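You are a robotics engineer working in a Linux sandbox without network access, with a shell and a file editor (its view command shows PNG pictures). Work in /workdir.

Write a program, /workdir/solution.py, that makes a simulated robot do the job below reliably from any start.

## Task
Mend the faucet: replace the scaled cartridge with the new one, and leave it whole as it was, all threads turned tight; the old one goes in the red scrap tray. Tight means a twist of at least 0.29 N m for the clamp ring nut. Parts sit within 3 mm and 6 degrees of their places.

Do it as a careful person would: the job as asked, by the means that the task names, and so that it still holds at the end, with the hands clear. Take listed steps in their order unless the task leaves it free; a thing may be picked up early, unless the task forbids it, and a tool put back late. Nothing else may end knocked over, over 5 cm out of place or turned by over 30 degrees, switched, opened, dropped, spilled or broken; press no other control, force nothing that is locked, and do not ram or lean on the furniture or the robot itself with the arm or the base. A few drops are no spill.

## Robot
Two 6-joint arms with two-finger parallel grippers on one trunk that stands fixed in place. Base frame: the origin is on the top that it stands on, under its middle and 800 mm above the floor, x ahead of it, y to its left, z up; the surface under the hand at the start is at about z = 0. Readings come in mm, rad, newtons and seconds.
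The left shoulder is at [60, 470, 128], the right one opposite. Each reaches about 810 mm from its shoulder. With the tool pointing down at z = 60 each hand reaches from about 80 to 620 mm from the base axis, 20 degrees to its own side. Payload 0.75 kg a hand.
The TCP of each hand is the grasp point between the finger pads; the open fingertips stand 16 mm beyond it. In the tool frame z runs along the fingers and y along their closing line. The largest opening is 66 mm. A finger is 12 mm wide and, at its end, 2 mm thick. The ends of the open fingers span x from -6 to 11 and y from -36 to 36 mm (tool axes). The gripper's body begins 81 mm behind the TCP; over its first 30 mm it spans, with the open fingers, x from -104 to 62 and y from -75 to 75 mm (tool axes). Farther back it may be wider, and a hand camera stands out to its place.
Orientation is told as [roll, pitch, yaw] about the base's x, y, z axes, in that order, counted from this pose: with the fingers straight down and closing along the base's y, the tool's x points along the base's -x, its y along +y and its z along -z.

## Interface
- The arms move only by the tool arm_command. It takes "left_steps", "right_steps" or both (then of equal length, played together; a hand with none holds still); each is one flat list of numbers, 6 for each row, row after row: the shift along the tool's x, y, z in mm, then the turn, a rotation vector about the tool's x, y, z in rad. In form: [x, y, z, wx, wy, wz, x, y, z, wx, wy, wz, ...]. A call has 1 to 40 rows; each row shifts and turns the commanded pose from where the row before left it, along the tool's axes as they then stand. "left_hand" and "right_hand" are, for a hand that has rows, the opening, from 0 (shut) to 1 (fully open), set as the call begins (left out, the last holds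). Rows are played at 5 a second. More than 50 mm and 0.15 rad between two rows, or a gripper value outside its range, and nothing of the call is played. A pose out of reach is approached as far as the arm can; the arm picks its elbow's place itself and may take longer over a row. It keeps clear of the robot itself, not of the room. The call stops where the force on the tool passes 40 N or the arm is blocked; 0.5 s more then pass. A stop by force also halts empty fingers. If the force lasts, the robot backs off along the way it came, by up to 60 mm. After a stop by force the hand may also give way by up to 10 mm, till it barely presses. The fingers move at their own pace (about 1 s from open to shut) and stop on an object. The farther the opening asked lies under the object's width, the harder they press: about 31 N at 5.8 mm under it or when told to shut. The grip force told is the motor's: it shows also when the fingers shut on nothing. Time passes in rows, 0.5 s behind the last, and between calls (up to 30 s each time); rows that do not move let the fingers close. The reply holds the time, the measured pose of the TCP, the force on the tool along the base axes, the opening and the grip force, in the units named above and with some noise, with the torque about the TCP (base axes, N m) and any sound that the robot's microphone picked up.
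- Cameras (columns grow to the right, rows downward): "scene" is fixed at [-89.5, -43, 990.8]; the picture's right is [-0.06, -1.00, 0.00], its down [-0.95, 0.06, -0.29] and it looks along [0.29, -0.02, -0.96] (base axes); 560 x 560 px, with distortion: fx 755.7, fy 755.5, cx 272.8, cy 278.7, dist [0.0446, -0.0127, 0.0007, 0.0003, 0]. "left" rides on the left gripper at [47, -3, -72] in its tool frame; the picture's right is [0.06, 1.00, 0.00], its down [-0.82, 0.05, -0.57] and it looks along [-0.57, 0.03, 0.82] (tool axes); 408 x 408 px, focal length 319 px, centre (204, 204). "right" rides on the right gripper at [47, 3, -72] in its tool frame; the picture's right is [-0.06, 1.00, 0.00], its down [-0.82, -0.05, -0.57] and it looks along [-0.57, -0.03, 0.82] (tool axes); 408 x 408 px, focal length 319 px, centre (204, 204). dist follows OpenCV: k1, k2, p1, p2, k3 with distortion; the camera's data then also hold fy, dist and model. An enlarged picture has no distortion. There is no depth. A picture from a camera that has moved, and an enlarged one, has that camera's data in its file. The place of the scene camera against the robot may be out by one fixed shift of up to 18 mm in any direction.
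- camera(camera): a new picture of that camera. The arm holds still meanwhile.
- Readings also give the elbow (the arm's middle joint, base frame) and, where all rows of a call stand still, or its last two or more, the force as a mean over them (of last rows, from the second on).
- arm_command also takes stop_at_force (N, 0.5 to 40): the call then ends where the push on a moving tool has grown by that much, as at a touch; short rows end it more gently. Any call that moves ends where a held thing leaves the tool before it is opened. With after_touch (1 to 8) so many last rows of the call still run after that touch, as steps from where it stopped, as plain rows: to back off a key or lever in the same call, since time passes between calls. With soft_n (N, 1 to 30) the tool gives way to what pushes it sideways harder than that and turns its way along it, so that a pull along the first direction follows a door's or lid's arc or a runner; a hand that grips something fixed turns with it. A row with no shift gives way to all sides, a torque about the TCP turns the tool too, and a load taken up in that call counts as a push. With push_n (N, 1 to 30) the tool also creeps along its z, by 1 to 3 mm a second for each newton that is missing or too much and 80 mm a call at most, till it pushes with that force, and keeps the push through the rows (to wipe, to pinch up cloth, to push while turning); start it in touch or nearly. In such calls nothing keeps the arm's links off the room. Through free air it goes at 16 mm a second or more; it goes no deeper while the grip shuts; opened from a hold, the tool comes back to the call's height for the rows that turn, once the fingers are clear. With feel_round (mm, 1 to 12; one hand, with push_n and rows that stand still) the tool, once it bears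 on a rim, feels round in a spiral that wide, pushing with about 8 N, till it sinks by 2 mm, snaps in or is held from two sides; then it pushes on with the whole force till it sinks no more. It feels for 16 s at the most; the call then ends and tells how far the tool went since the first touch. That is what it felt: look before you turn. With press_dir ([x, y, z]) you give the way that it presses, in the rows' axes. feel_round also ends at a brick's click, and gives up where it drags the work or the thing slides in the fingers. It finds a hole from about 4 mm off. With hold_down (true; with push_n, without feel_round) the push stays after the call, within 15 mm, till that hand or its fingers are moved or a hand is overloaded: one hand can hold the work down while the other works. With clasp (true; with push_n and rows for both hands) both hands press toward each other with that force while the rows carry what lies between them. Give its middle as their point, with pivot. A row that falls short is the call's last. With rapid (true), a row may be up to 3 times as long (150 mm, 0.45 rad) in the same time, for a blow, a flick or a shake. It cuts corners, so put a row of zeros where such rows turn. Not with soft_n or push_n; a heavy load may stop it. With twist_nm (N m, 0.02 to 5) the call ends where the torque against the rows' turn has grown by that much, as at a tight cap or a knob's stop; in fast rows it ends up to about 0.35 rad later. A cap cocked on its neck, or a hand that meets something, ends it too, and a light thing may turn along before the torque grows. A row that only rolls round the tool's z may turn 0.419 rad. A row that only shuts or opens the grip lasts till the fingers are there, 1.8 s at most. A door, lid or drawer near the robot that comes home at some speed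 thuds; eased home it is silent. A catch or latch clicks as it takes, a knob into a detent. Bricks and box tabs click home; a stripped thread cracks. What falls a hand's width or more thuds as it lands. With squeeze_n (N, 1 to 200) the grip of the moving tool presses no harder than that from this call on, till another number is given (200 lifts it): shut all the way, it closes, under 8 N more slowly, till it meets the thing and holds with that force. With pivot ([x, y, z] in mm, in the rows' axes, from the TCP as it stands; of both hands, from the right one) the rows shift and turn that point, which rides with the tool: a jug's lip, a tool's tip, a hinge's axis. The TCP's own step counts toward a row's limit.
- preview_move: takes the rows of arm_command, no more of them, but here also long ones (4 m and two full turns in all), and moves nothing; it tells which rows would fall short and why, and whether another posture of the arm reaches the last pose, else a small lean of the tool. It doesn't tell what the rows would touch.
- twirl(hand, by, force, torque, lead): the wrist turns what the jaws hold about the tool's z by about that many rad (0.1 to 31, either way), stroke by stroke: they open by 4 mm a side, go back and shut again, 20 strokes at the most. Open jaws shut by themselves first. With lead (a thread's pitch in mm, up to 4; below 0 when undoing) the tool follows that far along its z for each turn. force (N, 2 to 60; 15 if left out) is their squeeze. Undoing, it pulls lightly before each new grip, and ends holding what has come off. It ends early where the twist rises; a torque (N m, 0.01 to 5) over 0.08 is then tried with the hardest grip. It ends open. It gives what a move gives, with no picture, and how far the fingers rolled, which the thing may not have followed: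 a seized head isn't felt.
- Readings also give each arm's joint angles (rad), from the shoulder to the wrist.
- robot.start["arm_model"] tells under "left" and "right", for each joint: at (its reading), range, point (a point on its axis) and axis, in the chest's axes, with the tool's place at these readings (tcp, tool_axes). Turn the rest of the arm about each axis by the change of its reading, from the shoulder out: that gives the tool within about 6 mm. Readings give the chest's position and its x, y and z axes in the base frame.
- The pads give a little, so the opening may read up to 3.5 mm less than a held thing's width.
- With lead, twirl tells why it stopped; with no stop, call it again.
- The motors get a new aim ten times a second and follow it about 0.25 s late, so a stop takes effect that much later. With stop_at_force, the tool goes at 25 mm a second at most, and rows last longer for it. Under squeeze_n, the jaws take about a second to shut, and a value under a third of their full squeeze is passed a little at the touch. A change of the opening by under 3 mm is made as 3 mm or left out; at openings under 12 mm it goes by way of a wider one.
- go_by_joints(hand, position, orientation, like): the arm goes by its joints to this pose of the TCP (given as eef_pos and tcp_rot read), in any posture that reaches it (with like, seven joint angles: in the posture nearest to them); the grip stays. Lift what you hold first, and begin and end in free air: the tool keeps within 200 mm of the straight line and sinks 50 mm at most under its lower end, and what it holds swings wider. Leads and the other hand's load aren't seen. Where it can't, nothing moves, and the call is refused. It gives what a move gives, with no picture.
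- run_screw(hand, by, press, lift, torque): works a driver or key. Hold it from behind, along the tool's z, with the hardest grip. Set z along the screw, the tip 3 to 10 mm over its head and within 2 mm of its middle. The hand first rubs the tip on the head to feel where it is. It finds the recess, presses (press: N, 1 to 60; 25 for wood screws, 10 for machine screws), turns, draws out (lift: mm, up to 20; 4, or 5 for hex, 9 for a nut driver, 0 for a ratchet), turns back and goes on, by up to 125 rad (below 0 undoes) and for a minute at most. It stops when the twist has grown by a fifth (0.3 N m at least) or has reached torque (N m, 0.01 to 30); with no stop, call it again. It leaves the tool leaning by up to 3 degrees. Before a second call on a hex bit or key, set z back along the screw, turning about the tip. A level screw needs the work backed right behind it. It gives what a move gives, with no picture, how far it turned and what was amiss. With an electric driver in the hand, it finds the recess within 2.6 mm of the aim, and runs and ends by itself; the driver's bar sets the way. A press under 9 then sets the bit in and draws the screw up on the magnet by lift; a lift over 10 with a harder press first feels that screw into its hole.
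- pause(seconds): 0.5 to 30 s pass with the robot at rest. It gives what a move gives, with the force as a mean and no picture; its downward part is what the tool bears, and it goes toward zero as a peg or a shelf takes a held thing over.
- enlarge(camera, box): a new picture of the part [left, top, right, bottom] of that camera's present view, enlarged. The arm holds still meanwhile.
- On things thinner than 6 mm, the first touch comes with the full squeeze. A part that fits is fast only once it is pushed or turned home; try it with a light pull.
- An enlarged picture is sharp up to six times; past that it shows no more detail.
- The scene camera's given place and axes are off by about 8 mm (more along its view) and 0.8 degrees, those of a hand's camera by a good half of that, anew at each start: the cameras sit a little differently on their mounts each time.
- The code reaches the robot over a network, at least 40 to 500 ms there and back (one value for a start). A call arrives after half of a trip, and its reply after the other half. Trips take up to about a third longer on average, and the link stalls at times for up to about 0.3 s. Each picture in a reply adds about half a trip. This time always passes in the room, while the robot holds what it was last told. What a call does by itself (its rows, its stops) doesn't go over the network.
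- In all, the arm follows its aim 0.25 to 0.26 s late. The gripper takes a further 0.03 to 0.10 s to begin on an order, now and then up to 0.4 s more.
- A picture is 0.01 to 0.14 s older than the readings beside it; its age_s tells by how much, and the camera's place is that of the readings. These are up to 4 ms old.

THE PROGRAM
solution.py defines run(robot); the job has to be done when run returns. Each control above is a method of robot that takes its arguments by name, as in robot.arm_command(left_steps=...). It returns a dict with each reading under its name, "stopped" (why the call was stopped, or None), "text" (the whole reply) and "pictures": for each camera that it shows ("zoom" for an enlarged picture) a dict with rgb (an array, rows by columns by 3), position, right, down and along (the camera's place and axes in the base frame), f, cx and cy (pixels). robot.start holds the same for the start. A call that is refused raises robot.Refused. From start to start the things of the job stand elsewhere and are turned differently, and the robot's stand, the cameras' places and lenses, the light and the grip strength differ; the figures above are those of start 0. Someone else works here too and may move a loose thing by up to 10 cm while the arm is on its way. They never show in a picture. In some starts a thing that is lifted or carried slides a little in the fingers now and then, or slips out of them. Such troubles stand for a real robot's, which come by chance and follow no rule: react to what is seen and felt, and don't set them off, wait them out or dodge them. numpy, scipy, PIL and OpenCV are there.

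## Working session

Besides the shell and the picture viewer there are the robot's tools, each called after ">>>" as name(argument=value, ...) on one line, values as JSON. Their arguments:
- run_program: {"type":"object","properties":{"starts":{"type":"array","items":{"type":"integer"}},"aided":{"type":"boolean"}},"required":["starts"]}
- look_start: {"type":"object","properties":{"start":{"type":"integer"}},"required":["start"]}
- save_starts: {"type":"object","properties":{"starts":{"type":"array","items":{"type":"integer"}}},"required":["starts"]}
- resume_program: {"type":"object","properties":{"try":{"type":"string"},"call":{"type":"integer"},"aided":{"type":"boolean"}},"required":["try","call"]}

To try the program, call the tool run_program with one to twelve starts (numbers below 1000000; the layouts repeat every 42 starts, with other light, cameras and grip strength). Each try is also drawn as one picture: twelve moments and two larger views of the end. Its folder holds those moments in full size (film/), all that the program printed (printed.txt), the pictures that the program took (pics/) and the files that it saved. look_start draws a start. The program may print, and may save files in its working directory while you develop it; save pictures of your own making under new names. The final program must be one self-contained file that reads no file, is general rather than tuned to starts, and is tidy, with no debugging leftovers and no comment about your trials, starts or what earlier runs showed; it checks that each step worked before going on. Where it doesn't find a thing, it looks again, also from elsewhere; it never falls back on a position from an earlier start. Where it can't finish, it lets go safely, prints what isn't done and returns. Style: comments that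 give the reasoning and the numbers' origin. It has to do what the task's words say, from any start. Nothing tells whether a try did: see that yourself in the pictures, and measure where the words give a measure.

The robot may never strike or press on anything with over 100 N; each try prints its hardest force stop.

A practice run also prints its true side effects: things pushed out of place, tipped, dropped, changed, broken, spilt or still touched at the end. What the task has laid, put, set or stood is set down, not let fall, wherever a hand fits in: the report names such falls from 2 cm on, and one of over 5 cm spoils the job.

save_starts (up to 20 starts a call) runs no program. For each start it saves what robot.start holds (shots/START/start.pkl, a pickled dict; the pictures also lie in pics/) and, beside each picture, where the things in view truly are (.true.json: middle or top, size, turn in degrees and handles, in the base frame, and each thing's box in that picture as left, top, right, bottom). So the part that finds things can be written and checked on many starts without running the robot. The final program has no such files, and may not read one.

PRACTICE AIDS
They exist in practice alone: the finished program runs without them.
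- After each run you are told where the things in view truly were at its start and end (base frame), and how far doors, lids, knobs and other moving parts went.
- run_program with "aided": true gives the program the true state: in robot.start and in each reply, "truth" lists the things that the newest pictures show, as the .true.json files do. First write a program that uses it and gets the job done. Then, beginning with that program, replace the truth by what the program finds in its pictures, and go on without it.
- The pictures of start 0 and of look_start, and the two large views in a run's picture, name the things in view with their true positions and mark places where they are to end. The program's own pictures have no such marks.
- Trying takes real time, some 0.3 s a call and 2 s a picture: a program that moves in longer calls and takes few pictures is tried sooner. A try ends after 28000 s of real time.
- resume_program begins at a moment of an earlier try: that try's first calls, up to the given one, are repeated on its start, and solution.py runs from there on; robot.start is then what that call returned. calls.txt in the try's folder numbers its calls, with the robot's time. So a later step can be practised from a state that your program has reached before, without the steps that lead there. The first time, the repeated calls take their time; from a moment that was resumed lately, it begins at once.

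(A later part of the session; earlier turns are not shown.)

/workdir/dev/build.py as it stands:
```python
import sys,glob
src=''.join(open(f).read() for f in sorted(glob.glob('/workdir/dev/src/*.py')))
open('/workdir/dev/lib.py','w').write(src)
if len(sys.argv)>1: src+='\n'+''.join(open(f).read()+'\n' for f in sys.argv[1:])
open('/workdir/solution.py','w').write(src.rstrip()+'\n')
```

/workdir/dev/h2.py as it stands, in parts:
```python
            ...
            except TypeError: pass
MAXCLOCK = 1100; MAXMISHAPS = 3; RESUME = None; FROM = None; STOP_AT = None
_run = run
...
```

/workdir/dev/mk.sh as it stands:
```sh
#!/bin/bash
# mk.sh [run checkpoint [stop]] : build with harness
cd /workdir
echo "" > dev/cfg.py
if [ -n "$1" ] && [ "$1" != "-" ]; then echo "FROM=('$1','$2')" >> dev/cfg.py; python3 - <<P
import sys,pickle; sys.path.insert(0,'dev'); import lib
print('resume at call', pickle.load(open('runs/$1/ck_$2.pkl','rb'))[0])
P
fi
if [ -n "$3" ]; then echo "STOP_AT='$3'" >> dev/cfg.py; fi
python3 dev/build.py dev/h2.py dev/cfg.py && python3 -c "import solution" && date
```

```bash
cd /workdir/dev; (python3 dry.py $(seq 1 20) > /tmp/d1.txt &  python3 dry.py $(seq 21 41) > /tmp/d2.txt; wait); cat /tmp/d1.txt /tmp/d2.txt | cut -c1-44 | awk '{printf "%s | ", $0}'; grep -h FAIL /tmp/d?.txt; cd ..; sed -i 's/^MAXCLOCK = 1100; MAXMISHAPS = 3/MAXCLOCK = 1600; MAXMISHAPS = 5/' dev/h2.py; dev/mk.sh
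```

```text
1 [200.  50.] ok 8s sim 514 handle:l-0/-0[11 | 2 [200.  50.] ok 6s sim 524 handle:l-0/-0[11 | 3 [200.  50.] ok 7s sim 523 handle:l-0/-0[11 | 4 [200.   0.] ok 8s sim 546 handle:r-0/-0[11 | 5 [250.   0.] ok 8s sim 534 handle:r-0/-0[11 | 6 [250.   0.] ok 8s sim 537 handle:r-0/-0[11 | 7 [250.   0.] ok 8s sim 539 handle:r-0/-0[11 | 8 [200.  50.] ok 11s sim 523 handle:l-0/-0[1 | 9 [250.  50.] ok 10s sim 512 handle:l-0/-0[1 | 10 [200.  50.] ok 11s sim 517 handle:l-0/-0[ | 11 [250. 100.] ok 7s sim 510 handle:l-0/-0[1 | 12 [200.  50.] ok 7s sim 521 handle:l-0/-0[1 | 13 [200.  50.] ok 9s sim 513 handle:l-0/-0[1 | 14 [200.  50.] ok 7s sim 519 handle:l-0/-0[1 | 15 [250. 100.] ok 7s sim 507 handle:l-0/-0[1 | 16 [250.   0.] ok 9s sim 536 handle:r-0/-0[1 | 17 [250. 100.] ok 6s sim 507 handle:l-0/-0[1 | 18 [200.  50.] ok 8s sim 519 handle:l-0/-0[1 | 19 [200.  50.] ok 9s sim 512 handle:l-0/-0[1 | 20 [250.  50.] ok 8s sim 517 handle:l-0/-0[1 | 21 [200.  50.] ok 8s sim 518 handle:l-0/17[  | 22 [200.  50.] ok 6s sim 513 handle:l-0/-0[1 | 23 [200.   0.] ok 10s sim 547 handle:r-0/-0[ | 24 [200.  50.] ok 10s sim 513 handle:l-0/-0[ | 25 [200.   0.] ok 7s sim 540 handle:r-0/-0[1 | 26 [250. 100.] ok 6s sim 510 handle:l-0/-0[1 | 27 [250.  50.] ok 8s sim 514 handle:l-0/-0[1 | 28 [200.   0.] ok 10s sim 602 new:l20/20[ 36 | 29 [250.  50.] ok 26s sim 564 new:l-0/-0[-36 | 30 [250. -50.] ok 11s sim 504 handle:r-0/-0[ | 31 [250. 100.] ok 9s sim 520 handle:l-0/-0[1 | 32 [200.  50.] ok 7s sim 513 handle:l-0/-0[1 | 33 [200. -50.] ok 10s sim 561 new:r20/20[  - | 34 [250. -50.] ok 7s sim 516 handle:r-0/-0[1 | 35 [200.   0.] ok 9s sim 546 handle:r-0/-0[1 | 36 [250.  50.] ok 7s sim 512 handle:l-0/-0[1 | 37 [200.  50.] ok 7s sim 513 handle:l-0/-0[1 | 38 [250. 100.] ok 6s sim 512 handle:l-0/-0[1 | 39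 [200.  50.] ok 8s sim 513 handle:l-0/-0[1 | 40 [250. -50.] ok 9s sim 506 handle:r-0/-0[1 | 41 [250.   0.] ok 8s sim 537 handle:r-0/-0[1 | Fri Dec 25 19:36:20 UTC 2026
```

>>> run_program(starts=[42,70,71,75,53,57,68,80,76,82,119,52], aided=true)

```text
start 42: the program ran to its end; ended at 634 s after 301 calls; force stops 0; side effects: none; picture: runs/030_start42/film.png
truly, at the start (base frame, mm): new cartridge middle [44.0, 85.0, 17.0], turned 93.0 degrees; dome cover middle [200.0, 0.0, 102.0], turned -90.0 degrees; faucet handle middle [200.0, -34.0, 136.0], turned -90.0 degrees; scrap top [300.0, -230.0, 13.0], turned -90.0 degrees; red scrap tray middle [300.0, -230.0, 23.0], turned -90.0 degrees; faucet body middle [200.0, -28.0, 52.0], turned -90.0 degrees; blue work board middle [240.0, -10.0, 13.0], turned -90.0 degrees; faucet leaflet middle [483.0, -10.0, 133.0], turned -90.0 degrees; new toilet roll middle [510.0, -320.0, 57.0], turned 0.0 degrees; check stamp middle [400.0, -410.0, 35.0], turned -90.0 degrees; measuring jug middle [470.0, 320.0, 73.0], turned 140.0 degrees; cleaning check card middle [230.0, -490.0, 0.0], turned -88.0 degrees
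truly, at the end (base frame, mm): new cartridge middle [191.0, 19.0, 118.0], turned -112.0 degrees; clamp ring nut middle [285.0, 180.0, 20.0], turned -49.0 degrees; dome cover middle [328.0, 81.0, 27.0], turned -90.0 degrees; faucet handle middle [310.0, -62.0, 22.0], turned -90.0 degrees; scaled cartridge middle [303.0, -229.0, 50.0], turned -91.0 degrees; scrap top [300.0, -230.0, 13.0], turned -90.0 degrees; glass cleaner spray trigger middle [463.0, 465.0, 225.0], turned to -0.0 degrees (shut 0.0, open 20.0); bathroom cleaner spray trigger middle [423.0, 585.0, 225.0], turned to -0.0 degrees (shut 0.0, open 20.0); mug middle [300.0, 520.0, 48.0], turned 0.0 degrees; cleaning check card middle [230.0, -490.0, 0.0], turned -88.0 degrees; check stamp middle [400.0, -410.0, 35.0], turned -90.0 degrees; glass cleaner spray middle [500.0, 465.0, 135.0], turned 0.0 degrees; bathroom cleaner spray middle [460.0, 585.0, 135.0], turned 0.0 degrees; measuring jug middle [470.0, 320.0, 73.0], turned 140.0 degrees; red scrap tray middle [300.0, -230.0, 23.0], turned -90.0 degrees; new toilet roll middle [510.0, -320.0, 57.0], turned 0.0 degrees
truly, parts that move: bathroom cleaner spray trigger turns from 0 (shut) to 20 (open) degrees: -0 at the start, -0 to -0 on the way, -0 at the end; wall soap dispenser push pad slides from 0 (shut) to 12 (open) mm: -0 at the start, -0 to -0 on the way, -0 at the end; glass cleaner spray trigger turns from 0 (shut) to 20 (open) degrees: -0 at the start, -0 to -0 on the way, -0 at the end; ink pad lid turns from 0 (shut) to 180 (open) degrees: 180 at the start, 180 to 180 on the way, 180 at the end
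[293] While trying to put in the new cartridge: the new cartridge slipped out of the fingers.
[301] While trying to put in the new cartridge: no arm can take the new cartridge where it should go.
[301] While trying to put in the new cartridge: no arm can take the new cartridge where it should go.
[301] While trying to put in the new cartridge: no arm can take the new cartridge where it should go.
[301] While trying to put in the new cartridge: no arm can take the new cartridge where it should go.
[301] Not done: put in the new cartridge; put on the clamp ring nut; tighten the clamp ring nut; put on the dome cover; put on the handle; take the hands away and check the tray.

start 70: the program ran to its end; ended at 579 s after 271 calls; force stops 0; side effects: none; picture: runs/030_start70/film.png
truly, at the start (base frame, mm): new cartridge middle [60.0, 51.0, 18.0], turned 71.0 degrees; dome cover middle [200.0, 0.0, 102.0], turned -90.0 degrees; faucet handle middle [200.0, -34.0, 136.0], turned -90.0 degrees; scrap top [300.0, -230.0, 13.0], turned -90.0 degrees; faucet leaflet middle [483.0, -10.0, 133.0], turned -90.0 degrees; red scrap tray middle [300.0, -230.0, 23.0], turned -90.0 degrees; new toilet roll middle [510.0, -320.0, 57.0], turned 0.0 degrees; check stamp middle [400.0, -410.0, 35.0], turned -90.0 degrees; faucet body middle [200.0, -28.0, 52.0], turned -90.0 degrees; blue work board middle [240.0, -10.0, 13.0], turned -90.0 degrees; measuring jug middle [470.0, 320.0, 73.0], turned 140.0 degrees; cleaning check card middle [230.0, -490.0, 0.0], turned -88.0 degrees; ink pad middle [414.0, -575.0, 7.0], turned 0.0 degrees; ink pad lid middle [485.0, -575.0, 2.0], turned to 180.0 degrees (shut 0.0, open 180.0)
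truly, at the end (base frame, mm): new cartridge middle [256.0, 87.0, 30.0], turned -5.0 degrees; clamp ring nut middle [288.0, 181.0, 20.0], turned -49.0 degrees; dome cover middle [330.0, 82.0, 27.0], turned -91.0 degrees; faucet handle middle [311.0, -64.0, 23.0], turned -90.0 degrees; scaled cartridge middle [302.0, -232.0, 50.0], turned -90.0 degrees; scrap top [300.0, -230.0, 13.0], turned -90.0 degrees; cleaning check card middle [230.0, -490.0, 0.0], turned -88.0 degrees; check stamp middle [400.0, -410.0, 35.0], turned -90.0 degrees; measuring jug middle [470.0, 320.0, 73.0], turned 140.0 degrees; red scrap tray middle [300.0, -230.0, 23.0], turned -90.0 degrees; ink pad middle [414.0, -575.0, 7.0], turned 0.0 degrees; new toilet roll middle [510.0, -320.0, 57.0], turned 0.0 degrees; ink pad lid middle [485.0, -575.0, 2.0], turned to 180.0 degrees (shut 0.0, open 180.0)
truly, parts that move: ink pad lid turns from 0 (shut) to 180 (open) degrees: 180 at the start, 180 to 180 on the way, 180 at the end
[259] While trying to put in the new cartridge: the new cartridge slipped out of the fingers.
[265] While trying to put in the new cartridge: no arm can take the new cartridge where it should go.
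[266] While trying to put in the new cartridge: no arm can take the new cartridge where it should go.
[267] While trying to put in the new cartridge: no arm can take the new cartridge where it should go.
[268] While trying to put in the new cartridge: no arm can take the new cartridge where it should go.
[271] Not done: put in the new cartridge; put on the clamp ring nut; tighten the clamp ring nut; put on the dome cover; put on the handle; take the hands away and check the tray.

start 71: the program ran to its end; ended at 1218 s after 271 calls; force stops 0; side effects: none; picture: runs/030_start71/film.png
truly, at the start (base frame, mm): new cartridge middle [94.0, 78.0, 17.0], turned -90.0 degrees; dome cover middle [250.0, 50.0, 102.0], turned -90.0 degrees; faucet handle middle [250.0, 16.0, 136.0], turned -90.0 degrees; scrap top [350.0, -180.0, 13.0], turned -90.0 degrees; red scrap tray middle [350.0, -180.0, 23.0], turned -90.0 degrees; faucet body middle [250.0, 22.0, 52.0], turned -90.0 degrees; blue work board middle [290.0, 40.0, 13.0], turned -90.0 degrees; faucet leaflet middle [533.0, 40.0, 133.0], turned -90.0 degrees; new toilet roll middle [560.0, -270.0, 57.0], turned 0.0 degrees; check stamp middle [450.0, -360.0, 35.0], turned -90.0 degrees; measuring jug middle [520.0, 370.0, 73.0], turned 140.0 degrees; cleaning check card middle [280.0, -440.0, 0.0], turned -88.0 degrees
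truly, at the end (base frame, mm): new cartridge middle [94.0, 78.0, 17.0], turned -90.0 degrees; dome cover middle [250.0, 50.0, 102.0], turned -90.0 degrees; faucet handle middle [250.0, 16.0, 136.0], turned -90.0 degrees; scrap top [350.0, -180.0, 13.0], turned -90.0 degrees; cleaning check card middle [280.0, -440.0, 0.0], turned -88.0 degrees; mug middle [350.0, 570.0, 48.0], turned 0.0 degrees; check stamp middle [450.0, -360.0, 35.0], turned -90.0 degrees; measuring jug middle [520.0, 370.0, 73.0], turned 140.0 degrees; ink pad middle [464.0, -525.0, 7.0], turned 0.0 degrees; glass cleaner spray middle [550.0, 515.0, 135.0], turned 0.0 degrees; red scrap tray middle [350.0, -180.0, 23.0], turned -90.0 degrees; new toilet roll middle [560.0, -270.0, 57.0], turned 0.0 degrees; sponge middle [320.0, 770.0, 16.0]
truly, parts that move: ink pad lid turns from 0 (shut) to 180 (open) degrees: 180 at the start, 180 to 180 on the way, 180 at the end
[82] While trying to find the new cartridge and the tray: the new cartridge could not be got hold of.
[129] While trying to find the new cartridge and the tray: the new cartridge could not be got hold of.
[175] While trying to find the new cartridge and the tray: the new cartridge could not be got hold of.
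[222] While trying to find the new cartridge and the tray: the new cartridge could not be got hold of.
[268] While trying to find the new cartridge and the tray: the new cartridge could not be got hold of.
[271] Not done: find the new cartridge and the tray; take off the handle; take off the dome cover; take off the clamp ring nut; put the scaled cartridge in the tray; put in the new cartridge; put on the clamp ring nut; tighten the clamp ring nut; put on the dome cover; put on the handle; take the hands away and check the tray.

start 75: the program ran to its end; ended at 889 s after 454 calls; force stops 0; side effects: none; picture: runs/030_start75/film.png
truly, at the start (base frame, mm): new cartridge middle [56.0, 55.0, 16.0], turned 75.0 degrees; dome cover middle [200.0, -50.0, 102.0], turned -90.0 degrees; faucet handle middle [200.0, -84.0, 136.0], turned -90.0 degrees; scrap top [300.0, -280.0, 13.0], turned -90.0 degrees; bathroom cleaner spray trigger middle [423.0, 535.0, 225.0], turned to -0.0 degrees (shut 0.0, open 20.0); glass cleaner spray trigger middle [463.0, 415.0, 225.0], turned to -0.0 degrees (shut 0.0, open 20.0); wall soap dispenser push pad middle [506.0, 640.0, 262.0], slid to -0.0 (shut 0.0, open 12.0); mug middle [300.0, 470.0, 48.0], turned 0.0 degrees; bathroom cleaner spray middle [460.0, 535.0, 135.0], turned 0.0 degrees; glass cleaner spray middle [500.0, 415.0, 135.0], turned 0.0 degrees; red scrap tray middle [300.0, -280.0, 23.0], turned -90.0 degrees; faucet body middle [200.0, -78.0, 52.0], turned -90.0 degrees; faucet leaflet middle [483.0, -60.0, 133.0], turned -90.0 degrees; sponge middle [270.0, 670.0, 16.0]; measuring jug middle [470.0, 270.0, 73.0], turned 140.0 degrees; blue work board middle [240.0, -60.0, 13.0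], turned -90.0 degrees
truly, at the end (base frame, mm): clamp ring nut middle [200.0, -50.0, 98.0], turned -96.0 degrees; dome cover middle [200.0, -50.0, 102.0], turned -90.0 degrees; faucet handle middle [199.0, -83.0, 136.0], turned -91.0 degrees; scaled cartridge middle [304.0, -282.0, 50.0], turned -90.0 degrees; scrap top [301.0, -280.0, 13.0], turned -90.0 degrees; glass cleaner spray trigger middle [463.0, 415.0, 225.0], turned to -0.0 degrees (shut 0.0, open 20.0); mug middle [300.0, 470.0, 48.0], turned 0.0 degrees; check stamp middle [400.0, -460.0, 35.0], turned -90.0 degrees; bathroom cleaner spray middle [460.0, 535.0, 135.0], turned 0.0 degrees; cleaning check card middle [230.0, -540.0, 0.0], turned -88.0 degrees; red scrap tray middle [301.0, -280.0, 23.0], turned -90.0 degrees; glass cleaner spray middle [500.0, 415.0, 135.0], turned 0.0 degrees; wall soap dispenser push pad middle [506.0, 640.0, 262.0], slid to -0.0 (shut 0.0, open 12.0); new toilet roll middle [510.0, -370.0, 57.0], turned 0.0 degrees; measuring jug middle [470.0, 270.0, 73.0], turned 140.0 degrees; sponge middle [270.0, 670.0, 16.0]
truly, parts that move: bathroom cleaner spray trigger turns from 0 (shut) to 20 (open) degrees: -0 at the start, -0 to -0 on the way, -0 at the end; glass cleaner spray trigger turns from 0 (shut) to 20 (open) degrees: -0 at the start, -0 to -0 on the way, -0 at the end; wall soap dispenser push pad slides from 0 (shut) to 12 (open) mm: -0 at the start, -0 to -0 on the way, -0 at the end; ink pad lid turns from 0 (shut) to 180 (open) degrees: 180 at the start, 180 to 180 on the way, 180 at the end
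[387] The nut is tight: 0.43 N m after 3.0 turns.
[454] The faucet is mended.

start 53: the program ran to its end; ended at 930 s after 400 calls; force stops 0; side effects: none; picture: runs/030_start53/film.png
truly, at the start (base frame, mm): new cartridge middle [340.0, 166.0, 46.0], turned 139.0 degrees; dome cover middle [250.0, 100.0, 102.0], turned -90.0 degrees; faucet handle middle [250.0, 66.0, 136.0], turned -90.0 degrees; scrap top [350.0, -130.0, 13.0], turned -90.0 degrees; faucet body middle [250.0, 72.0, 52.0], turned -90.0 degrees; red scrap tray middle [350.0, -130.0, 23.0], turned -90.0 degrees; blue work board middle [290.0, 90.0, 13.0], turned -90.0 degrees; faucet leaflet middle [533.0, 90.0, 133.0], turned -90.0 degrees; measuring jug middle [520.0, 420.0, 73.0], turned 140.0 degrees; new toilet roll middle [560.0, -220.0, 57.0], turned 0.0 degrees; check stamp middle [450.0, -310.0, 35.0], turned -90.0 degrees; glass cleaner spray middle [550.0, 565.0, 135.0], turned 0.0 degrees; cleaning check card middle [280.0, -390.0, 0.0], turned -88.0 degrees
truly, at the end (base frame, mm): new cartridge middle [340.0, 166.0, 46.0], turned 139.0 degrees; clamp ring nut middle [353.0, 258.0, 20.0], turned -49.0 degrees; dome cover middle [255.0, 243.0, 27.0], turned -91.0 degrees; faucet handle middle [358.0, 34.0, 23.0], turned -90.0 degrees; scaled cartridge middle [356.0, -128.0, 50.0], turned -89.0 degrees; scrap top [350.0, -130.0, 13.0], turned -90.0 degrees; cleaning check card middle [280.0, -390.0, 0.0], turned -88.0 degrees; check stamp middle [450.0, -310.0, 35.0], turned -90.0 degrees; ink pad middle [464.0, -475.0, 7.0], turned 0.0 degrees; night light middle [625.0, -410.0, 163.0], turned -90.0 degrees; ink pad lid middle [535.0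, -475.0, 2.0], turned to 180.0 degrees (shut 0.0, open 180.0); red scrap tray middle [350.0, -130.0, 23.0], turned -90.0 degrees; faucet body middle [249.0, 72.0, 52.0], turned -89.0 degrees; new toilet roll middle [560.0, -220.0, 57.0], turned 0.0 degrees; blue work board middle [290.0, 90.0, 13.0], turned -90.0 degrees
truly, parts that move: ink pad lid turns from 0 (shut) to 180 (open) degrees: 180 at the start, 180 to 180 on the way, 180 at the end; bathroom cleaner spray trigger turns from 0 (shut) to 20 (open) degrees: -0 at the start, -0 to -0 on the way, -0 at the end
[213] While trying to put in the new cartridge: the new cartridge could not be got hold of.
[259] While trying to put in the new cartridge: the new cartridge could not be got hold of.
[305] While trying to put in the new cartridge: the new cartridge could not be got hold of.
[351] While trying to put in the new cartridge: the new cartridge could not be got hold of.
[397] While trying to put in the new cartridge: the new cartridge could not be got hold of.
[400] Not done: put in the new cartridge; put on the clamp ring nut; tighten the clamp ring nut; put on the dome cover; put on the handle; take the hands away and check the tray.

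start 57: the program ran to its end; ended at 774 s after 363 calls; force stops 0; side effects: none; picture: runs/030_start57/film.png
truly, at the start (base frame, mm): new cartridge middle [164.0, 332.0, 46.0], turned -38.0 degrees; dome cover middle [250.0, 100.0, 102.0], turned -90.0 degrees; faucet handle middle [250.0, 66.0, 136.0], turned -90.0 degrees; scrap top [350.0, -130.0, 13.0], turned -90.0 degrees; faucet body middle [250.0, 72.0, 52.0], turned -90.0 degrees; measuring jug middle [520.0, 420.0, 73.0], turned 140.0 degrees; blue work board middle [290.0, 90.0, 13.0], turned -90.0 degrees; cleaning check card middle [280.0, -390.0, 0.0], turned -88.0 degrees; faucet leaflet middle [533.0, 90.0, 133.0], turned -90.0 degrees; ink pad middle [464.0, -475.0, 7.0], turned 0.0 degrees; check stamp middle [450.0, -310.0, 35.0], turned -90.0 degrees; night light middle [625.0, -410.0, 163.0], turned -90.0 degrees; ink pad lid middle [535.0, -475.0, 2.0], turned to 180.0 degrees (shut 0.0, open 180.0); glass cleaner spray middle [550.0, 565.0, 135.0], turned 0.0 degrees; mug middle [350.0, 620.0, 48.0], turned 0.0 degrees; new toilet roll middle [560.0, -220.0, 57.0], turned 0.0 degrees
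truly, at the end (base frame, mm): new cartridge middle [349.0, 252.0, 46.0], turned 0.0 degrees; clamp ring nut middle [376.0, 160.0, 20.0], turned -51.0 degrees; dome cover middle [258.0, 241.0, 27.0], turned -90.0 degrees; faucet handle middle [362.0, 36.0, 23.0], turned -90.0 degrees; scaled cartridge middle [355.0, -129.0, 50.0], turned -90.0 degrees; scrap top [351.0, -130.0, 13.0], turned -90.0 degrees; cleaning check card middle [280.0, -390.0, 0.0], turned -88.0 degrees; mug middle [350.0, 620.0, 48.0], turned 0.0 degrees; check stamp middle [450.0, -310.0, 35.0], turned -90.0 degrees; measuring jug middle [520.0, 420.0, 73.0], turned 140.0 degrees; ink pad middle [464.0, -475.0, 7.0], turned 0.0 degrees; glass cleaner spray middle [550.0, 565.0, 135.0], turned 0.0 degrees; night light middle [625.0, -410.0, 163.0], turned -90.0 degrees; ink pad lid middle [535.0, -475.0, 2.0], turned to 180.0 degrees (shut 0.0, open 180.0); red scrap tray middle [351.0, -130.0, 23.0], turned -90.0 degrees; new toilet roll middle [560.0, -220.0, 57.0], turned 0.0 degrees
truly, parts that move: ink pad lid turns from 0 (shut) to 180 (open) degrees: 180 at the start, 180 to 180 on the way, 180 at the end; glass cleaner spray trigger turns from 0 (shut) to 20 (open) degrees: -0 at the start, -0 to -0 on the way, -0 at the end; bathroom cleaner spray trigger turns from 0 (shut) to 20 (open) degrees: -0 at the start, -0 to -0 on the way, -0 at the end
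[233] While trying to put in the new cartridge: the new cartridge sticks 8 mm over its seat.
[263] While trying to put in the new cartridge: the new cartridge sticks 11 mm over its seat.
[293] While trying to put in the new cartridge: the new cartridge sticks 11 mm over its seat.
[322] While trying to put in the new cartridge: the new cartridge sticks 10 mm over its seat.
[350] While trying to put in the new cartridge: the new cartridge sticks 11 mm over its seat.
[363] Not done: put in the new cartridge; put on the clamp ring nut; tighten the clamp ring nut; put on the dome cover; put on the handle; take the hands away and check the tray.

start 68: the program ran to its end; ended at 772 s after 425 calls; force stops 0; side effects: none; picture: runs/030_start68/film.png
truly, at the start (base frame, mm): new cartridge middle [340.0, 119.0, 46.0], turned 168.0 degrees; dome cover middle [250.0, 100.0, 102.0], turned -90.0 degrees; faucet handle middle [250.0, 66.0, 136.0], turned -90.0 degrees; scrap top [350.0, -130.0, 13.0], turned -90.0 degrees; faucet body middle [250.0, 72.0, 52.0], turned -90.0 degrees; blue work board middle [290.0, 90.0, 13.0], turned -90.0 degrees; faucet leaflet middle [533.0, 90.0, 133.0], turned -90.0 degrees; cleaning check card middle [280.0, -390.0, 0.0], turned -88.0 degrees; ink pad middle [464.0, -475.0, 7.0], turned 0.0 degrees; check stamp middle [450.0, -310.0, 35.0], turned -90.0 degrees; night light middle [625.0, -410.0, 163.0], turned -90.0 degrees; measuring jug middle [520.0, 420.0, 73.0], turned 140.0 degrees; ink pad lid middle [535.0, -475.0, 2.0], turned to 180.0 degrees (shut 0.0, open 180.0); red scrap tray middle [350.0, -130.0, 23.0], turned -90.0 degrees; new toilet roll middle [560.0, -220.0, 57.0], turned 0.0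 degrees
truly, at the end (base frame, mm): dome cover middle [249.0, 102.0, 102.0], turned -88.0 degrees; faucet handle middle [250.0, 68.0, 136.0], turned -89.0 degrees; scaled cartridge middle [352.0, -135.0, 50.0], turned -90.0 degrees; scrap top [350.0, -130.0, 13.0], turned -90.0 degrees; cleaning check card middle [280.0, -390.0, 0.0], turned -88.0 degrees; check stamp middle [450.0, -310.0, 35.0], turned -90.0 degrees; ink pad middle [464.0, -475.0, 7.0], turned 0.0 degrees; measuring jug middle [520.0, 420.0, 73.0], turned 140.0 degrees; night light middle [625.0, -410.0, 163.0], turned -90.0 degrees; ink pad lid middle [535.0, -475.0, 2.0], turned to 180.0 degrees (shut 0.0, open 180.0); red scrap tray middle [350.0, -130.0, 23.0], turned -90.0 degrees; new toilet roll middle [560.0, -220.0, 57.0], turned 0.0 degrees; faucet body middle [249.0, 73.0, 52.0], turned -89.0 degrees
truly, parts that move: ink pad lid turns from 0 (shut) to 180 (open) degrees: 180 at the start, 180 to 180 on the way, 180 at the end; glass cleaner spray trigger turns from 0 (shut) to 20 (open) degrees: -0 at the start, -0 to -0 on the way, -0 at the end; bathroom cleaner spray trigger turns from 0 (shut) to 20 (open) degrees: -0 at the start, -0 to -0 on the way, -0 at the end
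[346] The nut is tight: 0.39 N m after 3.1 turns.
[425] The faucet is mended.

start 80: the program ran to its end; ended at 790 s after 431 calls; force stops 0; side effects: none; picture: runs/030_start80/film.png
truly, at the start (base frame, mm): new cartridge middle [254.0, 340.0, 46.0], turned 47.0 degrees; dome cover middle [250.0, 100.0, 102.0], turned -90.0 degrees; faucet handle middle [250.0, 66.0, 136.0], turned -90.0 degrees; scrap top [350.0, -130.0, 13.0], turned -90.0 degrees; cleaning check card middle [280.0, -390.0, 0.0], turned -88.0 degrees; faucet body middle [250.0, 72.0, 52.0], turned -90.0 degrees; measuring jug middle [520.0, 420.0, 73.0], turned 140.0 degrees; blue work board middle [290.0, 90.0, 13.0], turned -90.0 degrees; faucet leaflet middle [533.0, 90.0, 133.0], turned -90.0 degrees; ink pad middle [464.0, -475.0, 7.0], turned 0.0 degrees; check stamp middle [450.0, -310.0, 35.0], turned -90.0 degrees; night light middle [625.0, -410.0, 163.0], turned -90.0 degrees; ink pad lid middle [535.0, -475.0, 2.0], turned to 180.0 degrees (shut 0.0, open 180.0); box of nitrile gloves middle [550.0, 300.0, 643.0], turned -90.0 degrees; glass cleaner spray middle [550.0, 565.0, 135.0], turned 0.0 degrees; mug middle [350.0, 620.0, 48.0], turned 0.0 degrees
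truly, at the end (base frame, mm): new cartridge middle [250.0, 100.0, 98.0], turned -90.0 degrees; dome cover middle [249.0, 101.0, 102.0], turned -89.0 degrees; faucet handle middle [250.0, 67.0, 136.0], turned -89.0 degrees; scaled cartridge middle [352.0, -129.0, 50.0], turned -90.0 degrees; scrap top [350.0, -130.0, 13.0], turned -90.0 degrees; cleaning check card middle [280.0, -390.0, 0.0], turned -88.0 degrees; glass cleaner spray trigger middle [513.0, 565.0, 225.0], turned to -0.0 degrees (shut 0.0, open 20.0); mug middle [350.0, 620.0, 48.0], turned 0.0 degrees; check stamp middle [450.0, -310.0, 35.0], turned -90.0 degrees; ink pad middle [464.0, -475.0, 7.0], turned 0.0 degrees; bathroom cleaner spray trigger middle [473.0, 685.0, 225.0], turned to -0.0 degrees (shut 0.0, open 20.0); measuring jug middle [520.0, 420.0, 73.0], turned 140.0 degrees; night light middle [625.0, -410.0, 163.0], turned -90.0 degrees; glass cleaner spray middle [550.0, 565.0, 135.0], turned 0.0 degrees; ink pad lid middle [535.0, -475.0, 2.0], turned to 180.0 degrees (shut 0.0, open 180.0); bathroom cleaner spray middle [510.0, 685.0, 135.0], turned 0.0 degrees
truly, parts that move: ink pad lid turns from 0 (shut) to 180 (open) degrees: 180 at the start, 180 to 180 on the way, 180 at the end; bathroom cleaner spray trigger turns from 0 (shut) to 20 (open) degrees: -0 at the start, -0 to -0 on the way, -0 at the end; glass cleaner spray trigger turns from 0 (shut) to 20 (open) degrees: -0 at the start, -0 to -0 on the way, -0 at the end
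[363] The nut is tight: 0.46 N m after 3.1 turns.
[431] The faucet is mended.

start 76: the program ran to its end; ended at 872 s after 438 calls; force stops 0; side effects: none; picture: runs/030_start76/film.png
truly, at the start (base frame, mm): new cartridge middle [253.0, 144.0, 46.0], turned -159.0 degrees; dome cover middle [250.0, -50.0, 102.0], turned -90.0 degrees; faucet handle middle [250.0, -84.0, 136.0], turned -90.0 degrees; scrap top [350.0, -280.0, 13.0], turned -90.0 degrees; faucet body middle [250.0, -78.0, 52.0], turned -90.0 degrees; red scrap tray middle [350.0, -280.0, 23.0], turned -90.0 degrees; blue work board middle [290.0, -60.0, 13.0], turned -90.0 degrees; faucet leaflet middle [533.0, -60.0, 133.0], turned -90.0 degrees; new toilet roll middle [560.0, -370.0, 57.0], turned 0.0 degrees; measuring jug middle [520.0, 270.0, 73.0], turned 140.0 degrees; cleaning check card middle [280.0, -540.0, 0.0], turned -88.0 degrees
truly, at the end (base frame, mm): new cartridge middle [250.0, -52.0, 98.0], turned -90.0 degrees; clamp ring nut middle [250.0, -50.0, 98.0], turned -92.0 degrees; dome cover middle [250.0, -50.0, 102.0], turned -90.0 degrees; faucet handle middle [305.0, -40.0, 31.0], turned -59.0 degrees; scaled cartridge middle [353.0, -281.0, 50.0], turned -90.0 degrees; scrap top [351.0, -280.0, 13.0], turned -90.0 degrees; cleaning check card middle [280.0, -540.0, 0.0], turned -88.0 degrees; red scrap tray middle [351.0, -280.0, 23.0], turned -90.0 degrees; check stamp middle [450.0, -460.0, 35.0], turned -90.0 degrees; measuring jug middle [520.0, 270.0, 73.0], turned 140.0 degrees; new toilet roll middle [560.0, -370.0, 57.0], turned 0.0 degrees; ink pad middle [464.0, -625.0, 7.0], turned 0.0 degrees; faucet body middle [250.0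, -79.0, 52.0], turned -90.0 degrees; ink pad lid middle [535.0, -625.0, 2.0], turned to 180.0 degrees (shut 0.0, open 180.0)
truly, parts that move: ink pad lid turns from 0 (shut) to 180 (open) degrees: 180 at the start, 180 to 180 on the way, 180 at the end
[366] The nut is tight: 0.46 N m after 3.1 turns.
[409] While trying to put on the handle: the handle slipped out of the fingers.
[431] While trying to put on the handle: the handle slipped out of the fingers.
[438] While trying to put on the handle: no arm can take the handle where it should go.
[438] While trying to put on the handle: no arm can take the handle where it should go.
[438] While trying to put on the handle: no arm can take the handle where it should go.
[438] Not done: put on the handle; take the hands away and check the tray.

start 82: the program ran to its end; ended at 869 s after 460 calls; force stops 0; side effects: none; picture: runs/030_start82/film.png
truly, at the start (base frame, mm): new cartridge middle [257.0, 72.0, 46.0], turned 24.0 degrees; dome cover middle [250.0, -50.0, 102.0], turned -90.0 degrees; faucet handle middle [250.0, -84.0, 136.0], turned -90.0 degrees; scrap top [350.0, -280.0, 13.0], turned -90.0 degrees; bathroom cleaner spray trigger middle [473.0, 535.0, 225.0], turned to -0.0 degrees (shut 0.0, open 20.0); glass cleaner spray trigger middle [513.0, 415.0, 225.0], turned to -0.0 degrees (shut 0.0, open 20.0); bathroom cleaner spray middle [510.0, 535.0, 135.0], turned 0.0 degrees; mug middle [350.0, 470.0, 48.0], turned 0.0 degrees; glass cleaner spray middle [550.0, 415.0, 135.0], turned 0.0 degrees; red scrap tray middle [350.0, -280.0, 23.0], turned -90.0 degrees; new toilet roll middle [560.0, -370.0, 57.0], turned 0.0 degrees; measuring jug middle [520.0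, 270.0, 73.0], turned 140.0 degrees; check stamp middle [450.0, -460.0, 35.0], turned -90.0 degrees; sponge middle [320.0, 670.0, 16.0]; call reset key middle [618.0, 440.0, 512.0], slid to -0.0 (shut 0.0, open 3.0); faucet body middle [250.0, -78.0, 52.0], turned -90.0 degrees
truly, at the end (base frame, mm): new cartridge middle [250.0, -51.0, 98.0], turned -90.0 degrees; clamp ring nut middle [250.0, -50.0, 98.0], turned -180.0 degrees; dome cover middle [250.0, -50.0, 102.0], turned -90.0 degrees; faucet handle middle [248.0, -83.0, 136.0], turned -94.0 degrees; scaled cartridge middle [352.0, -280.0, 50.0], turned -90.0 degrees; scrap top [351.0, -280.0, 13.0], turned -90.0 degrees; bathroom cleaner spray trigger middle [473.0, 535.0, 225.0], turned to -0.0 degrees (shut 0.0, open 20.0); mug middle [350.0, 470.0, 48.0], turned 0.0 degrees; glass cleaner spray trigger middle [513.0, 415.0, 225.0], turned to -0.0 degrees (shut 0.0, open 20.0); cleaning check card middle [280.0, -540.0, 0.0], turned -88.0 degrees; red scrap tray middle [351.0, -280.0, 23.0], turned -90.0 degrees; check stamp middle [450.0, -460.0, 35.0], turned -90.0 degrees; bathroom cleaner spray middle [510.0, 535.0, 135.0], turned 0.0 degrees; glass cleaner spray middle [550.0, 415.0, 135.0], turned 0.0 degrees; sponge middle [320.0, 670.0, 16.0]; measuring jug middle [520.0, 270.0, 73.0], turned 140.0 degrees
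truly, parts that move: bathroom cleaner spray trigger turns from 0 (shut) to 20 (open) degrees: -0 at the start, -0 to -0 on the way, -0 at the end; glass cleaner spray trigger turns from 0 (shut) to 20 (open) degrees: -0 at the start, -0 to -0 on the way, -0 at the end; call reset key slides from 0 (shut) to 3 (open) mm: -0 at the start, -0 to -0 on the way, -0 at the end; ink pad lid turns from 0 (shut) to 180 (open) degrees: 180 at the start, 180 to 180 on the way, 180 at the end
[154] While trying to take off the clamp ring nut: the clamp ring nut slipped out of the fingers.
[392] The nut is tight: 0.43 N m after 3.1 turns.
[460] The faucet is mended.

start 119: the program ran to its end; ended at 895 s after 501 calls; force stops 0; side effects: none; picture: runs/030_start119/film.png
truly, at the start (base frame, mm): new cartridge middle [288.0, 38.0, 46.0], turned 113.0 degrees; dome cover middle [200.0, 0.0, 102.0], turned -90.0 degrees; faucet handle middle [200.0, -34.0, 136.0], turned -90.0 degrees; scrap top [300.0, -230.0, 13.0], turned -90.0 degrees; faucet leaflet middle [483.0, -10.0, 133.0], turned -90.0 degrees; red scrap tray middle [300.0, -230.0, 23.0], turned -90.0 degrees; faucet body middle [200.0, -28.0, 52.0], turned -90.0 degrees; blue work board middle [240.0, -10.0, 13.0], turned -90.0 degrees; measuring jug middle [470.0, 320.0, 73.0], turned 140.0 degrees; new toilet roll middle [510.0, -320.0, 57.0], turned 0.0 degrees; check stamp middle [400.0, -410.0, 35.0], turned -90.0 degrees; cleaning check card middle [230.0, -490.0, 0.0], turned -88.0 degrees
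truly, at the end (base frame, mm): clamp ring nut middle [200.0, 2.0, 98.0], turned -80.0 degrees; dome cover middle [200.0, 2.0, 102.0], turned -83.0 degrees; faucet handle middle [200.0, -32.0, 136.0], turned -90.0 degrees; scaled cartridge middle [302.0, -230.0, 50.0], turned -90.0 degrees; scrap top [300.0, -229.0, 13.0], turned -90.0 degrees; cleaning check card middle [230.0, -490.0, 0.0], turned -88.0 degrees; check stamp middle [400.0, -410.0, 35.0], turned -90.0 degrees; measuring jug middle [470.0, 320.0, 73.0], turned 140.0 degrees; red scrap tray middle [300.0, -229.0, 23.0], turned -90.0 degrees; new toilet roll middle [510.0, -320.0, 57.0], turned 0.0 degrees
truly, parts that move: ink pad lid turns from 0 (shut) to 180 (open) degrees: 180 at the start, 180 to 180 on the way, 180 at the end
[341] The nut is tight: 0.42 N m after 3.1 turns.
[388] While trying to put on the dome cover: the dome cover sticks 18 mm over its seat.
[501] The faucet is mended.

start 52: the program ran to its end; ended at 831 s after 410 calls; force stops 0; side effects: none; picture: runs/030_start52/film.png
truly, at the start (base frame, mm): new cartridge middle [249.0, 144.0, 46.0], turned 105.0 degrees; dome cover middle [200.0, 50.0, 102.0], turned -90.0 degrees; faucet handle middle [200.0, 16.0, 136.0], turned -90.0 degrees; scrap top [300.0, -180.0, 13.0], turned -90.0 degrees; faucet leaflet middle [483.0, 40.0, 133.0], turned -90.0 degrees; faucet body middle [200.0, 22.0, 52.0], turned -90.0 degrees; red scrap tray middle [300.0, -180.0, 23.0], turned -90.0 degrees; blue work board middle [240.0, 40.0, 13.0], turned -90.0 degrees; measuring jug middle [470.0, 370.0, 73.0], turned 140.0 degrees; new toilet roll middle [510.0, -270.0, 57.0], turned 0.0 degrees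; check stamp middle [400.0, -360.0, 35.0], turned -90.0 degrees
truly, at the end (base frame, mm): new cartridge middle [201.0, 49.0, 98.0], turned -89.0 degrees; dome cover middle [200.0, 51.0, 102.0], turned -90.0 degrees; faucet handle middle [201.0, 17.0, 136.0], turned -90.0 degrees; scaled cartridge middle [303.0, -180.0, 50.0], turned -89.0 degrees; scrap top [300.0, -180.0, 13.0], turned -90.0 degrees; cleaning check card middle [230.0, -440.0, 0.0], turned -88.0 degrees; check stamp middle [400.0, -360.0, 35.0], turned -90.0 degrees; ink pad middle [414.0, -525.0, 7.0], turned 0.0 degrees; night light middle [575.0, -460.0, 163.0], turned -90.0 degrees; red scrap tray middle [300.0, -180.0, 23.0], turned -90.0 degrees; ink pad lid middle [485.0, -525.0, 2.0], turned to 180.0 degrees (shut 0.0, open 180.0); new toilet roll middle [510.0, -270.0, 57.0], turned 0.0 degrees
truly, parts that move: ink pad lid turns from 0 (shut) to 180 (open) degrees: 180 at the start, 180 to 180 on the way, 180 at the end
[335] The nut is tight: 0.43 N m after 3.0 turns.
[410] The faucet is mended.
```

```bash
cd /workdir/runs; cat > ../dev/tr.sh <<'E'
#!/bin/bash
# tr.sh run from to [all]
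awk -v a=$2 -v b=$3 '$1>=a && $1<=b' /workdir/runs/$1/trace.txt | { if [ -z "$4" ]; then grep -v -e '  follow' -e ' turn ' -e ' settle ' -e let_go -e 'faucet True'; else cat; fi; } | cut -c1-215
E
chmod +x ../dev/tr.sh; ../dev/tr.sh 030_start42 36 110; echo ...; ../dev/tr.sh 030_start42 250 301 all
```

```text
  37   115 calib right misfit 0.032 [312, 170, 118, 134, 155, 242, 231] off [  7.  16.  -6. -36.  24.   1.] mount [ 2.9 -2.1 -1.4] bench [198.5   0.9  -3.5] b0 t0 told [185.   -0.1   0. ] b0 t0
  37   115 == ready_spare
  40   125 spot scrap tray True q [0.94] [ 101. -230.    9.] b1 t0 | true c[ 100. -230.   23.] b0 t0 (mine c[ 101. -230.   23.])
  40   125 spot new cartridge True q [0.67] [-122.9   88.9   17.4] b-77 t90 | true c[-156.   85.   17.] b-177 t90 (mine c[-159.    80.7   17.4])
  42   136 confirm new cartridge True q0.88 [-119.7   83.8   17.4] b-86 t90  | true c[-156.   85.   17.] b-177 t90 (mine c[-156.6   81.3   17.4])
  48   145 take new cartridge True l [-130.3   82.8   23.1] y4 l0.1 w33.4 F[ 0.2 -2.1 -0.2] M-0.12 grip 32.7 to [ 37.  164.   26.4] b-77 t90
  54   155 slide False goal 25.1 l [ 28.  162.5  33. ] y13 l0.1 w33.4 F[ 1.3  0.7 17.4] M-0.2
  59   161 confirm new cartridge True q0.91 [ 37.3 165.2  26.4] b-78 t90  | true c[  2. 159.  26.] b-167 t90 (mine c[  1.1 157.2  26.4])
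  61   166 confirm new cartridge True q0.66 [ 37.6 164.6  26.4] b-79 t90  | true c[  2. 159.  26.] b-167 t90 (mine c[  1.3 157.5  26.4])
  66   174 take new cartridge True l [ 21.6 160.9  33.5] y11 l45.0 w33.4 F[-0.3 -2.5  0.2] M0.03 grip 32.3 to [ -2.6 132.4   9. ] b-78 t0
  72   187 slide False goal 18.4 l [  4.6 134.8  25.2] y12 l45.4 w33.4 F[-2.6  3.7 14.2] M0.04
  77   194 spot new cartridge False q [0.42] [ -2.4 133.1   9. ] b-78 t0 | true c[ -2. 135.  46.] b-157 t0 (mine c[ -2.4 133.1  46. ])
  77   194 confirm new cartridge False q0.12 [ -2.4 133.1   9. ] b-78 t0 LOST | true c[ -2. 135.  46.] b-157 t0 (mine c[ -2.4 133.1  46. ])
  79   201 spot new cartridge False q [0.47] [ -2.4 133.1   9. ] b-78 t0 | true c[ -2. 135.  46.] b-157 t0 (mine c[ -2.4 133.1  46. ])
  81   206 spot new cartridge False q [] [ -2.4 133.1   9. ] b-78 t0 | true c[ -2. 135.  46.] b-157 t0 (mine c[ -2.4 133.1  46. ])
  83   211 spot new cartridge True q [0.66] [ -4.6 130.2   9. ] b-153 t0 | true c[ -2. 135.  46.] b-157 t0 (mine c[ -4.6 130.2  46. ])
  85   217 confirm new cartridge True q0.78 [ -1.9 133.    9. ] b-153 t0  | true c[ -2. 135.  46.] b-157 t0 (mine c[ -1.9 133.   46. ])
  91   232 lug q0.79 [ -2.2 133.1   9. ] b-156 t0 | true c[ -2. 135.  46.] b-157 t0 (mine c[ -2.2 133.1  46. ])
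  93   239 confirm new cartridge True q0.77 [ -2.3 132.9   9. ] b-156 t0  | true c[ -2. 135.  46.] b-157 t0 (mine c[ -2.3 132.9  46. ])
  97   246 take new cartridge True l [ -0.9 128.7  81.4] y-66 l0.2 w7.9 F[ 1.4 -6.4 -1.3] M0.08 grip 32.8 to [ -2.6 132.4   9. ] b-156 t0
 103   253 slide False goal 74.4 l [ -0.9 128.1  80.9] y-66 l0.6 w7.9 F[-0.8  3.5 15.5] M-0.02
 108   260 confirm new cartridge True q0.79 [ -2.5 132.3   9. ] b-156 t0  | true c[ -3. 134.  46.] b-157 t0 (mine c[ -2.5 132.3  46. ])
 108   260 == lay_aside_handle
...
 251   536 slide True goal 145.4 r [ -0.1   4.1 145.9] y90 l0.5 w7.9 F[ 0.5 -1.9 -6.1] M0.01
 252   538   follow 4 miss [-1.2 -0.7 -2. ] r [ -1.2   3.3 172.4] y90 l0.2 w7.9 F[ 0.3  0.  -6.1] M0.0
 253   544   follow 21 miss [-1.1 -0.2 -1.8] r [  99.9 -226.5  125.6] y90 l0.5 w7.9 F[-1.1  0.3  3.1] M-0.08
 254   544 confirm scrap tray True q0.92 [  99.9 -229.3    9. ] b1 t0  | true c[ 100. -230.   23.] b0 t0 (mine c[  99.9 -229.3   23. ])
 255   546   follow 5 miss [-0.7 -1.2 -2.1] r [ 100.3 -227.5   99.3] y90 l0.3 w7.9 F[0.  0.8 3.4] M0.11
 260   551 slide False goal 80.4 r [ 102.  -225.7   87. ] y90 l0.8 w7.9 F[-0.8 -1.7 17.3] M0.0
 260   551 let_go r [ 102.  -225.7   87. ] y90 l0.8 w7.9 F[-0.8 -1.7 17.3] M0.0
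 263   556   follow 6 miss [-0.   0.1  0.5] r [ 101.4 -226.2  143. ] y89 l0.7 w30.0 F[-0.5  0.8 -5. ] M-0.04
 265   558 confirm scaled cartridge True q0.85 [ 101.7 -227.9   13. ] b-0 t0  | true c[ 103. -229.   50.] b-1 t0 (mine c[ 101.7 -227.9   50. ])
 265   558 == put_on_new
 266   563   follow 17 miss [-0.4 -0.5  1.1] r [  61.  -431.5  294.6] y90 l0.2 w66.0 F[4.2 2.2 4.5] M-0.12
 268   570   follow 24 miss [-0.6  0.5 -1.6] l [ -1.8 129.8 135.4] y-66 l0.0 w66.0 F[ 0.3 -2.1  3. ] M-0.13
 269   570 confirm new cartridge True q0.77 [ -2.5 132.2   9. ] b-156 t0  | true c[ -3. 134.  46.] b-157 t0 (mine c[ -2.5 132.2  46. ])
 270   574   follow 17 miss [-1.5 -0.3 -2.4] l [ -4.  131.9 124.6] y30 l0.2 w66.0 F[ 1.9 -3.5  2.5] M-0.13
 272   580   follow 20 miss [-1.4  1.2 -5.2] l [ -3.9 133.3 121.8] y-90 l0.8 w66.0 F[-0.3  0.   0.1] M0.16
 274   585   follow 20 miss [-3.1  0.9 -6.7] l [ -5.6 133.1 120.3] y149 l1.1 w66.0 F[ 0.6 -1.1 -0.4] M0.11
 275   585 lug q0.80 [ -2.8 132.4   9. ] b-157 t0 | true c[ -3. 134.  46.] b-157 t0 (mine c[ -2.8 132.4  46. ])
 276   592   follow 23 miss [-1.9 -0.5 -4.5] l [ -3.5 128.9 132.5] y-67 l0.9 w66.0 F[-1.9  3.3 -3.6] M-0.09
 277   592 confirm new cartridge True q0.79 [ -2.6 132.7   9. ] b-157 t0  | true c[ -3. 134.  46.] b-157 t0 (mine c[ -2.6 132.7  46. ])
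 279   596   follow 7 miss [-1.9 -0.5 -0.8] l [ -3.2 129.2  81.2] y-67 l0.1 w30.0 F[ 0.2 -1.2  3.4] M0.05
 281   598 settle [-0.4 -0.3 -0.7] l [ -1.7 129.4  81.3] y-67 l0.1 w30.0 F[ 0.1 -2.2 -1.3] M0.1
 282   599 take new cartridge True l [ -1.9 129.9  81.4] y-67 l0.3 w7.9 F[ 0.4 -0.9 -0.1] M0.06 grip 32.9 to [-0.   0.2 61. ] b0 t0
 284   601 grasp new cartridge q0.80>0.82 step [ 0.2 -0.4 -0.  -0.2 -0.1 -0. ]  | true c[ -3. 136.  68.] b-157 t0 (mine c[ -3.1 133.6  67.7])
 285   608   follow 26 miss [-0.4 -0.  -1.1] l [ -0.5   3.  172.3] y90 l0.1 w7.9 F[ 0.6 -1.9  3.8] M-0.1
 286   608 faucet True (52, 0) [-0.1  0.2  0. ] b0 t0 | true c[  0. -28.  52.] b0 t0 (mine c[ -0.  -24.8  50. ])
 286   608 grasp new cartridge q0.15>0.67 step [ 0.   7.1 -9.3  9.5 -0.   0. ] USED | true c[  0.   0. 121.] b0 t1 (mine c[ -0.4   1.3 127.1])
 292   614 settle [-10.7  32.9  -4.6] l [ -6.7  32.3 178.1] y90 l3.9 w7.7 F[ 3.7 -6.4  3.4] M0.06
 293   616 STOPPED stopped in row 2 (left hand): the held thing left the tool; the commanded pose is now the measured one
 293   616 PRINT While trying to put in the new cartridge: the new cartridge slipped out of the fingers.
 293   616 let_go l [  1.4  10.2 171.3] y90 l9.1 w0.0 F[-0.3 -1.5  0.5] M0.05
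 296   620   follow 6 miss [-1.8 -0.1 -2. ] l [  0.   19.4 223.4] y90 l8.4 w22.1 F[ 0.  -0.3 -4.8] M-0.09
 297   622 == put_on_new
 299   633   follow 37 miss [-0.6  0.4  2.3] l [ 54.5 431.5 294.1] y-89 l0.4 w66.0 F[-0.1 -1.3 -2.8] M0.1
 301   634 spot new cartridge True q [0.58] [45.6 35.6 26.4] b-169 t90 | true c[ -9.  19. 118.] b-22 t49 (mine c[38.2 71.8 26.4])
 301   634 PRINT While trying to put in the new cartridge: no arm can take the new cartridge where it should go.
 301   634 == put_on_new
 301   634 PRINT While trying to put in the new cartridge: no arm can take the new cartridge where it should go.
 301   634 == put_on_new
 301   634 PRINT While trying to put in the new cartridge: no arm can take the new cartridge where it should go.
 301   634 == put_on_new
 301   634 PRINT While trying to put in the new cartridge: no arm can take the new cartridge where it should go.
 301   634 PRINT Not done: put in the new cartridge; put on the clamp ring nut; tighten the clamp ring nut; put on the dome cover; put on the handle; take the hands away and check the tray.
 301   634 cpu 29
```

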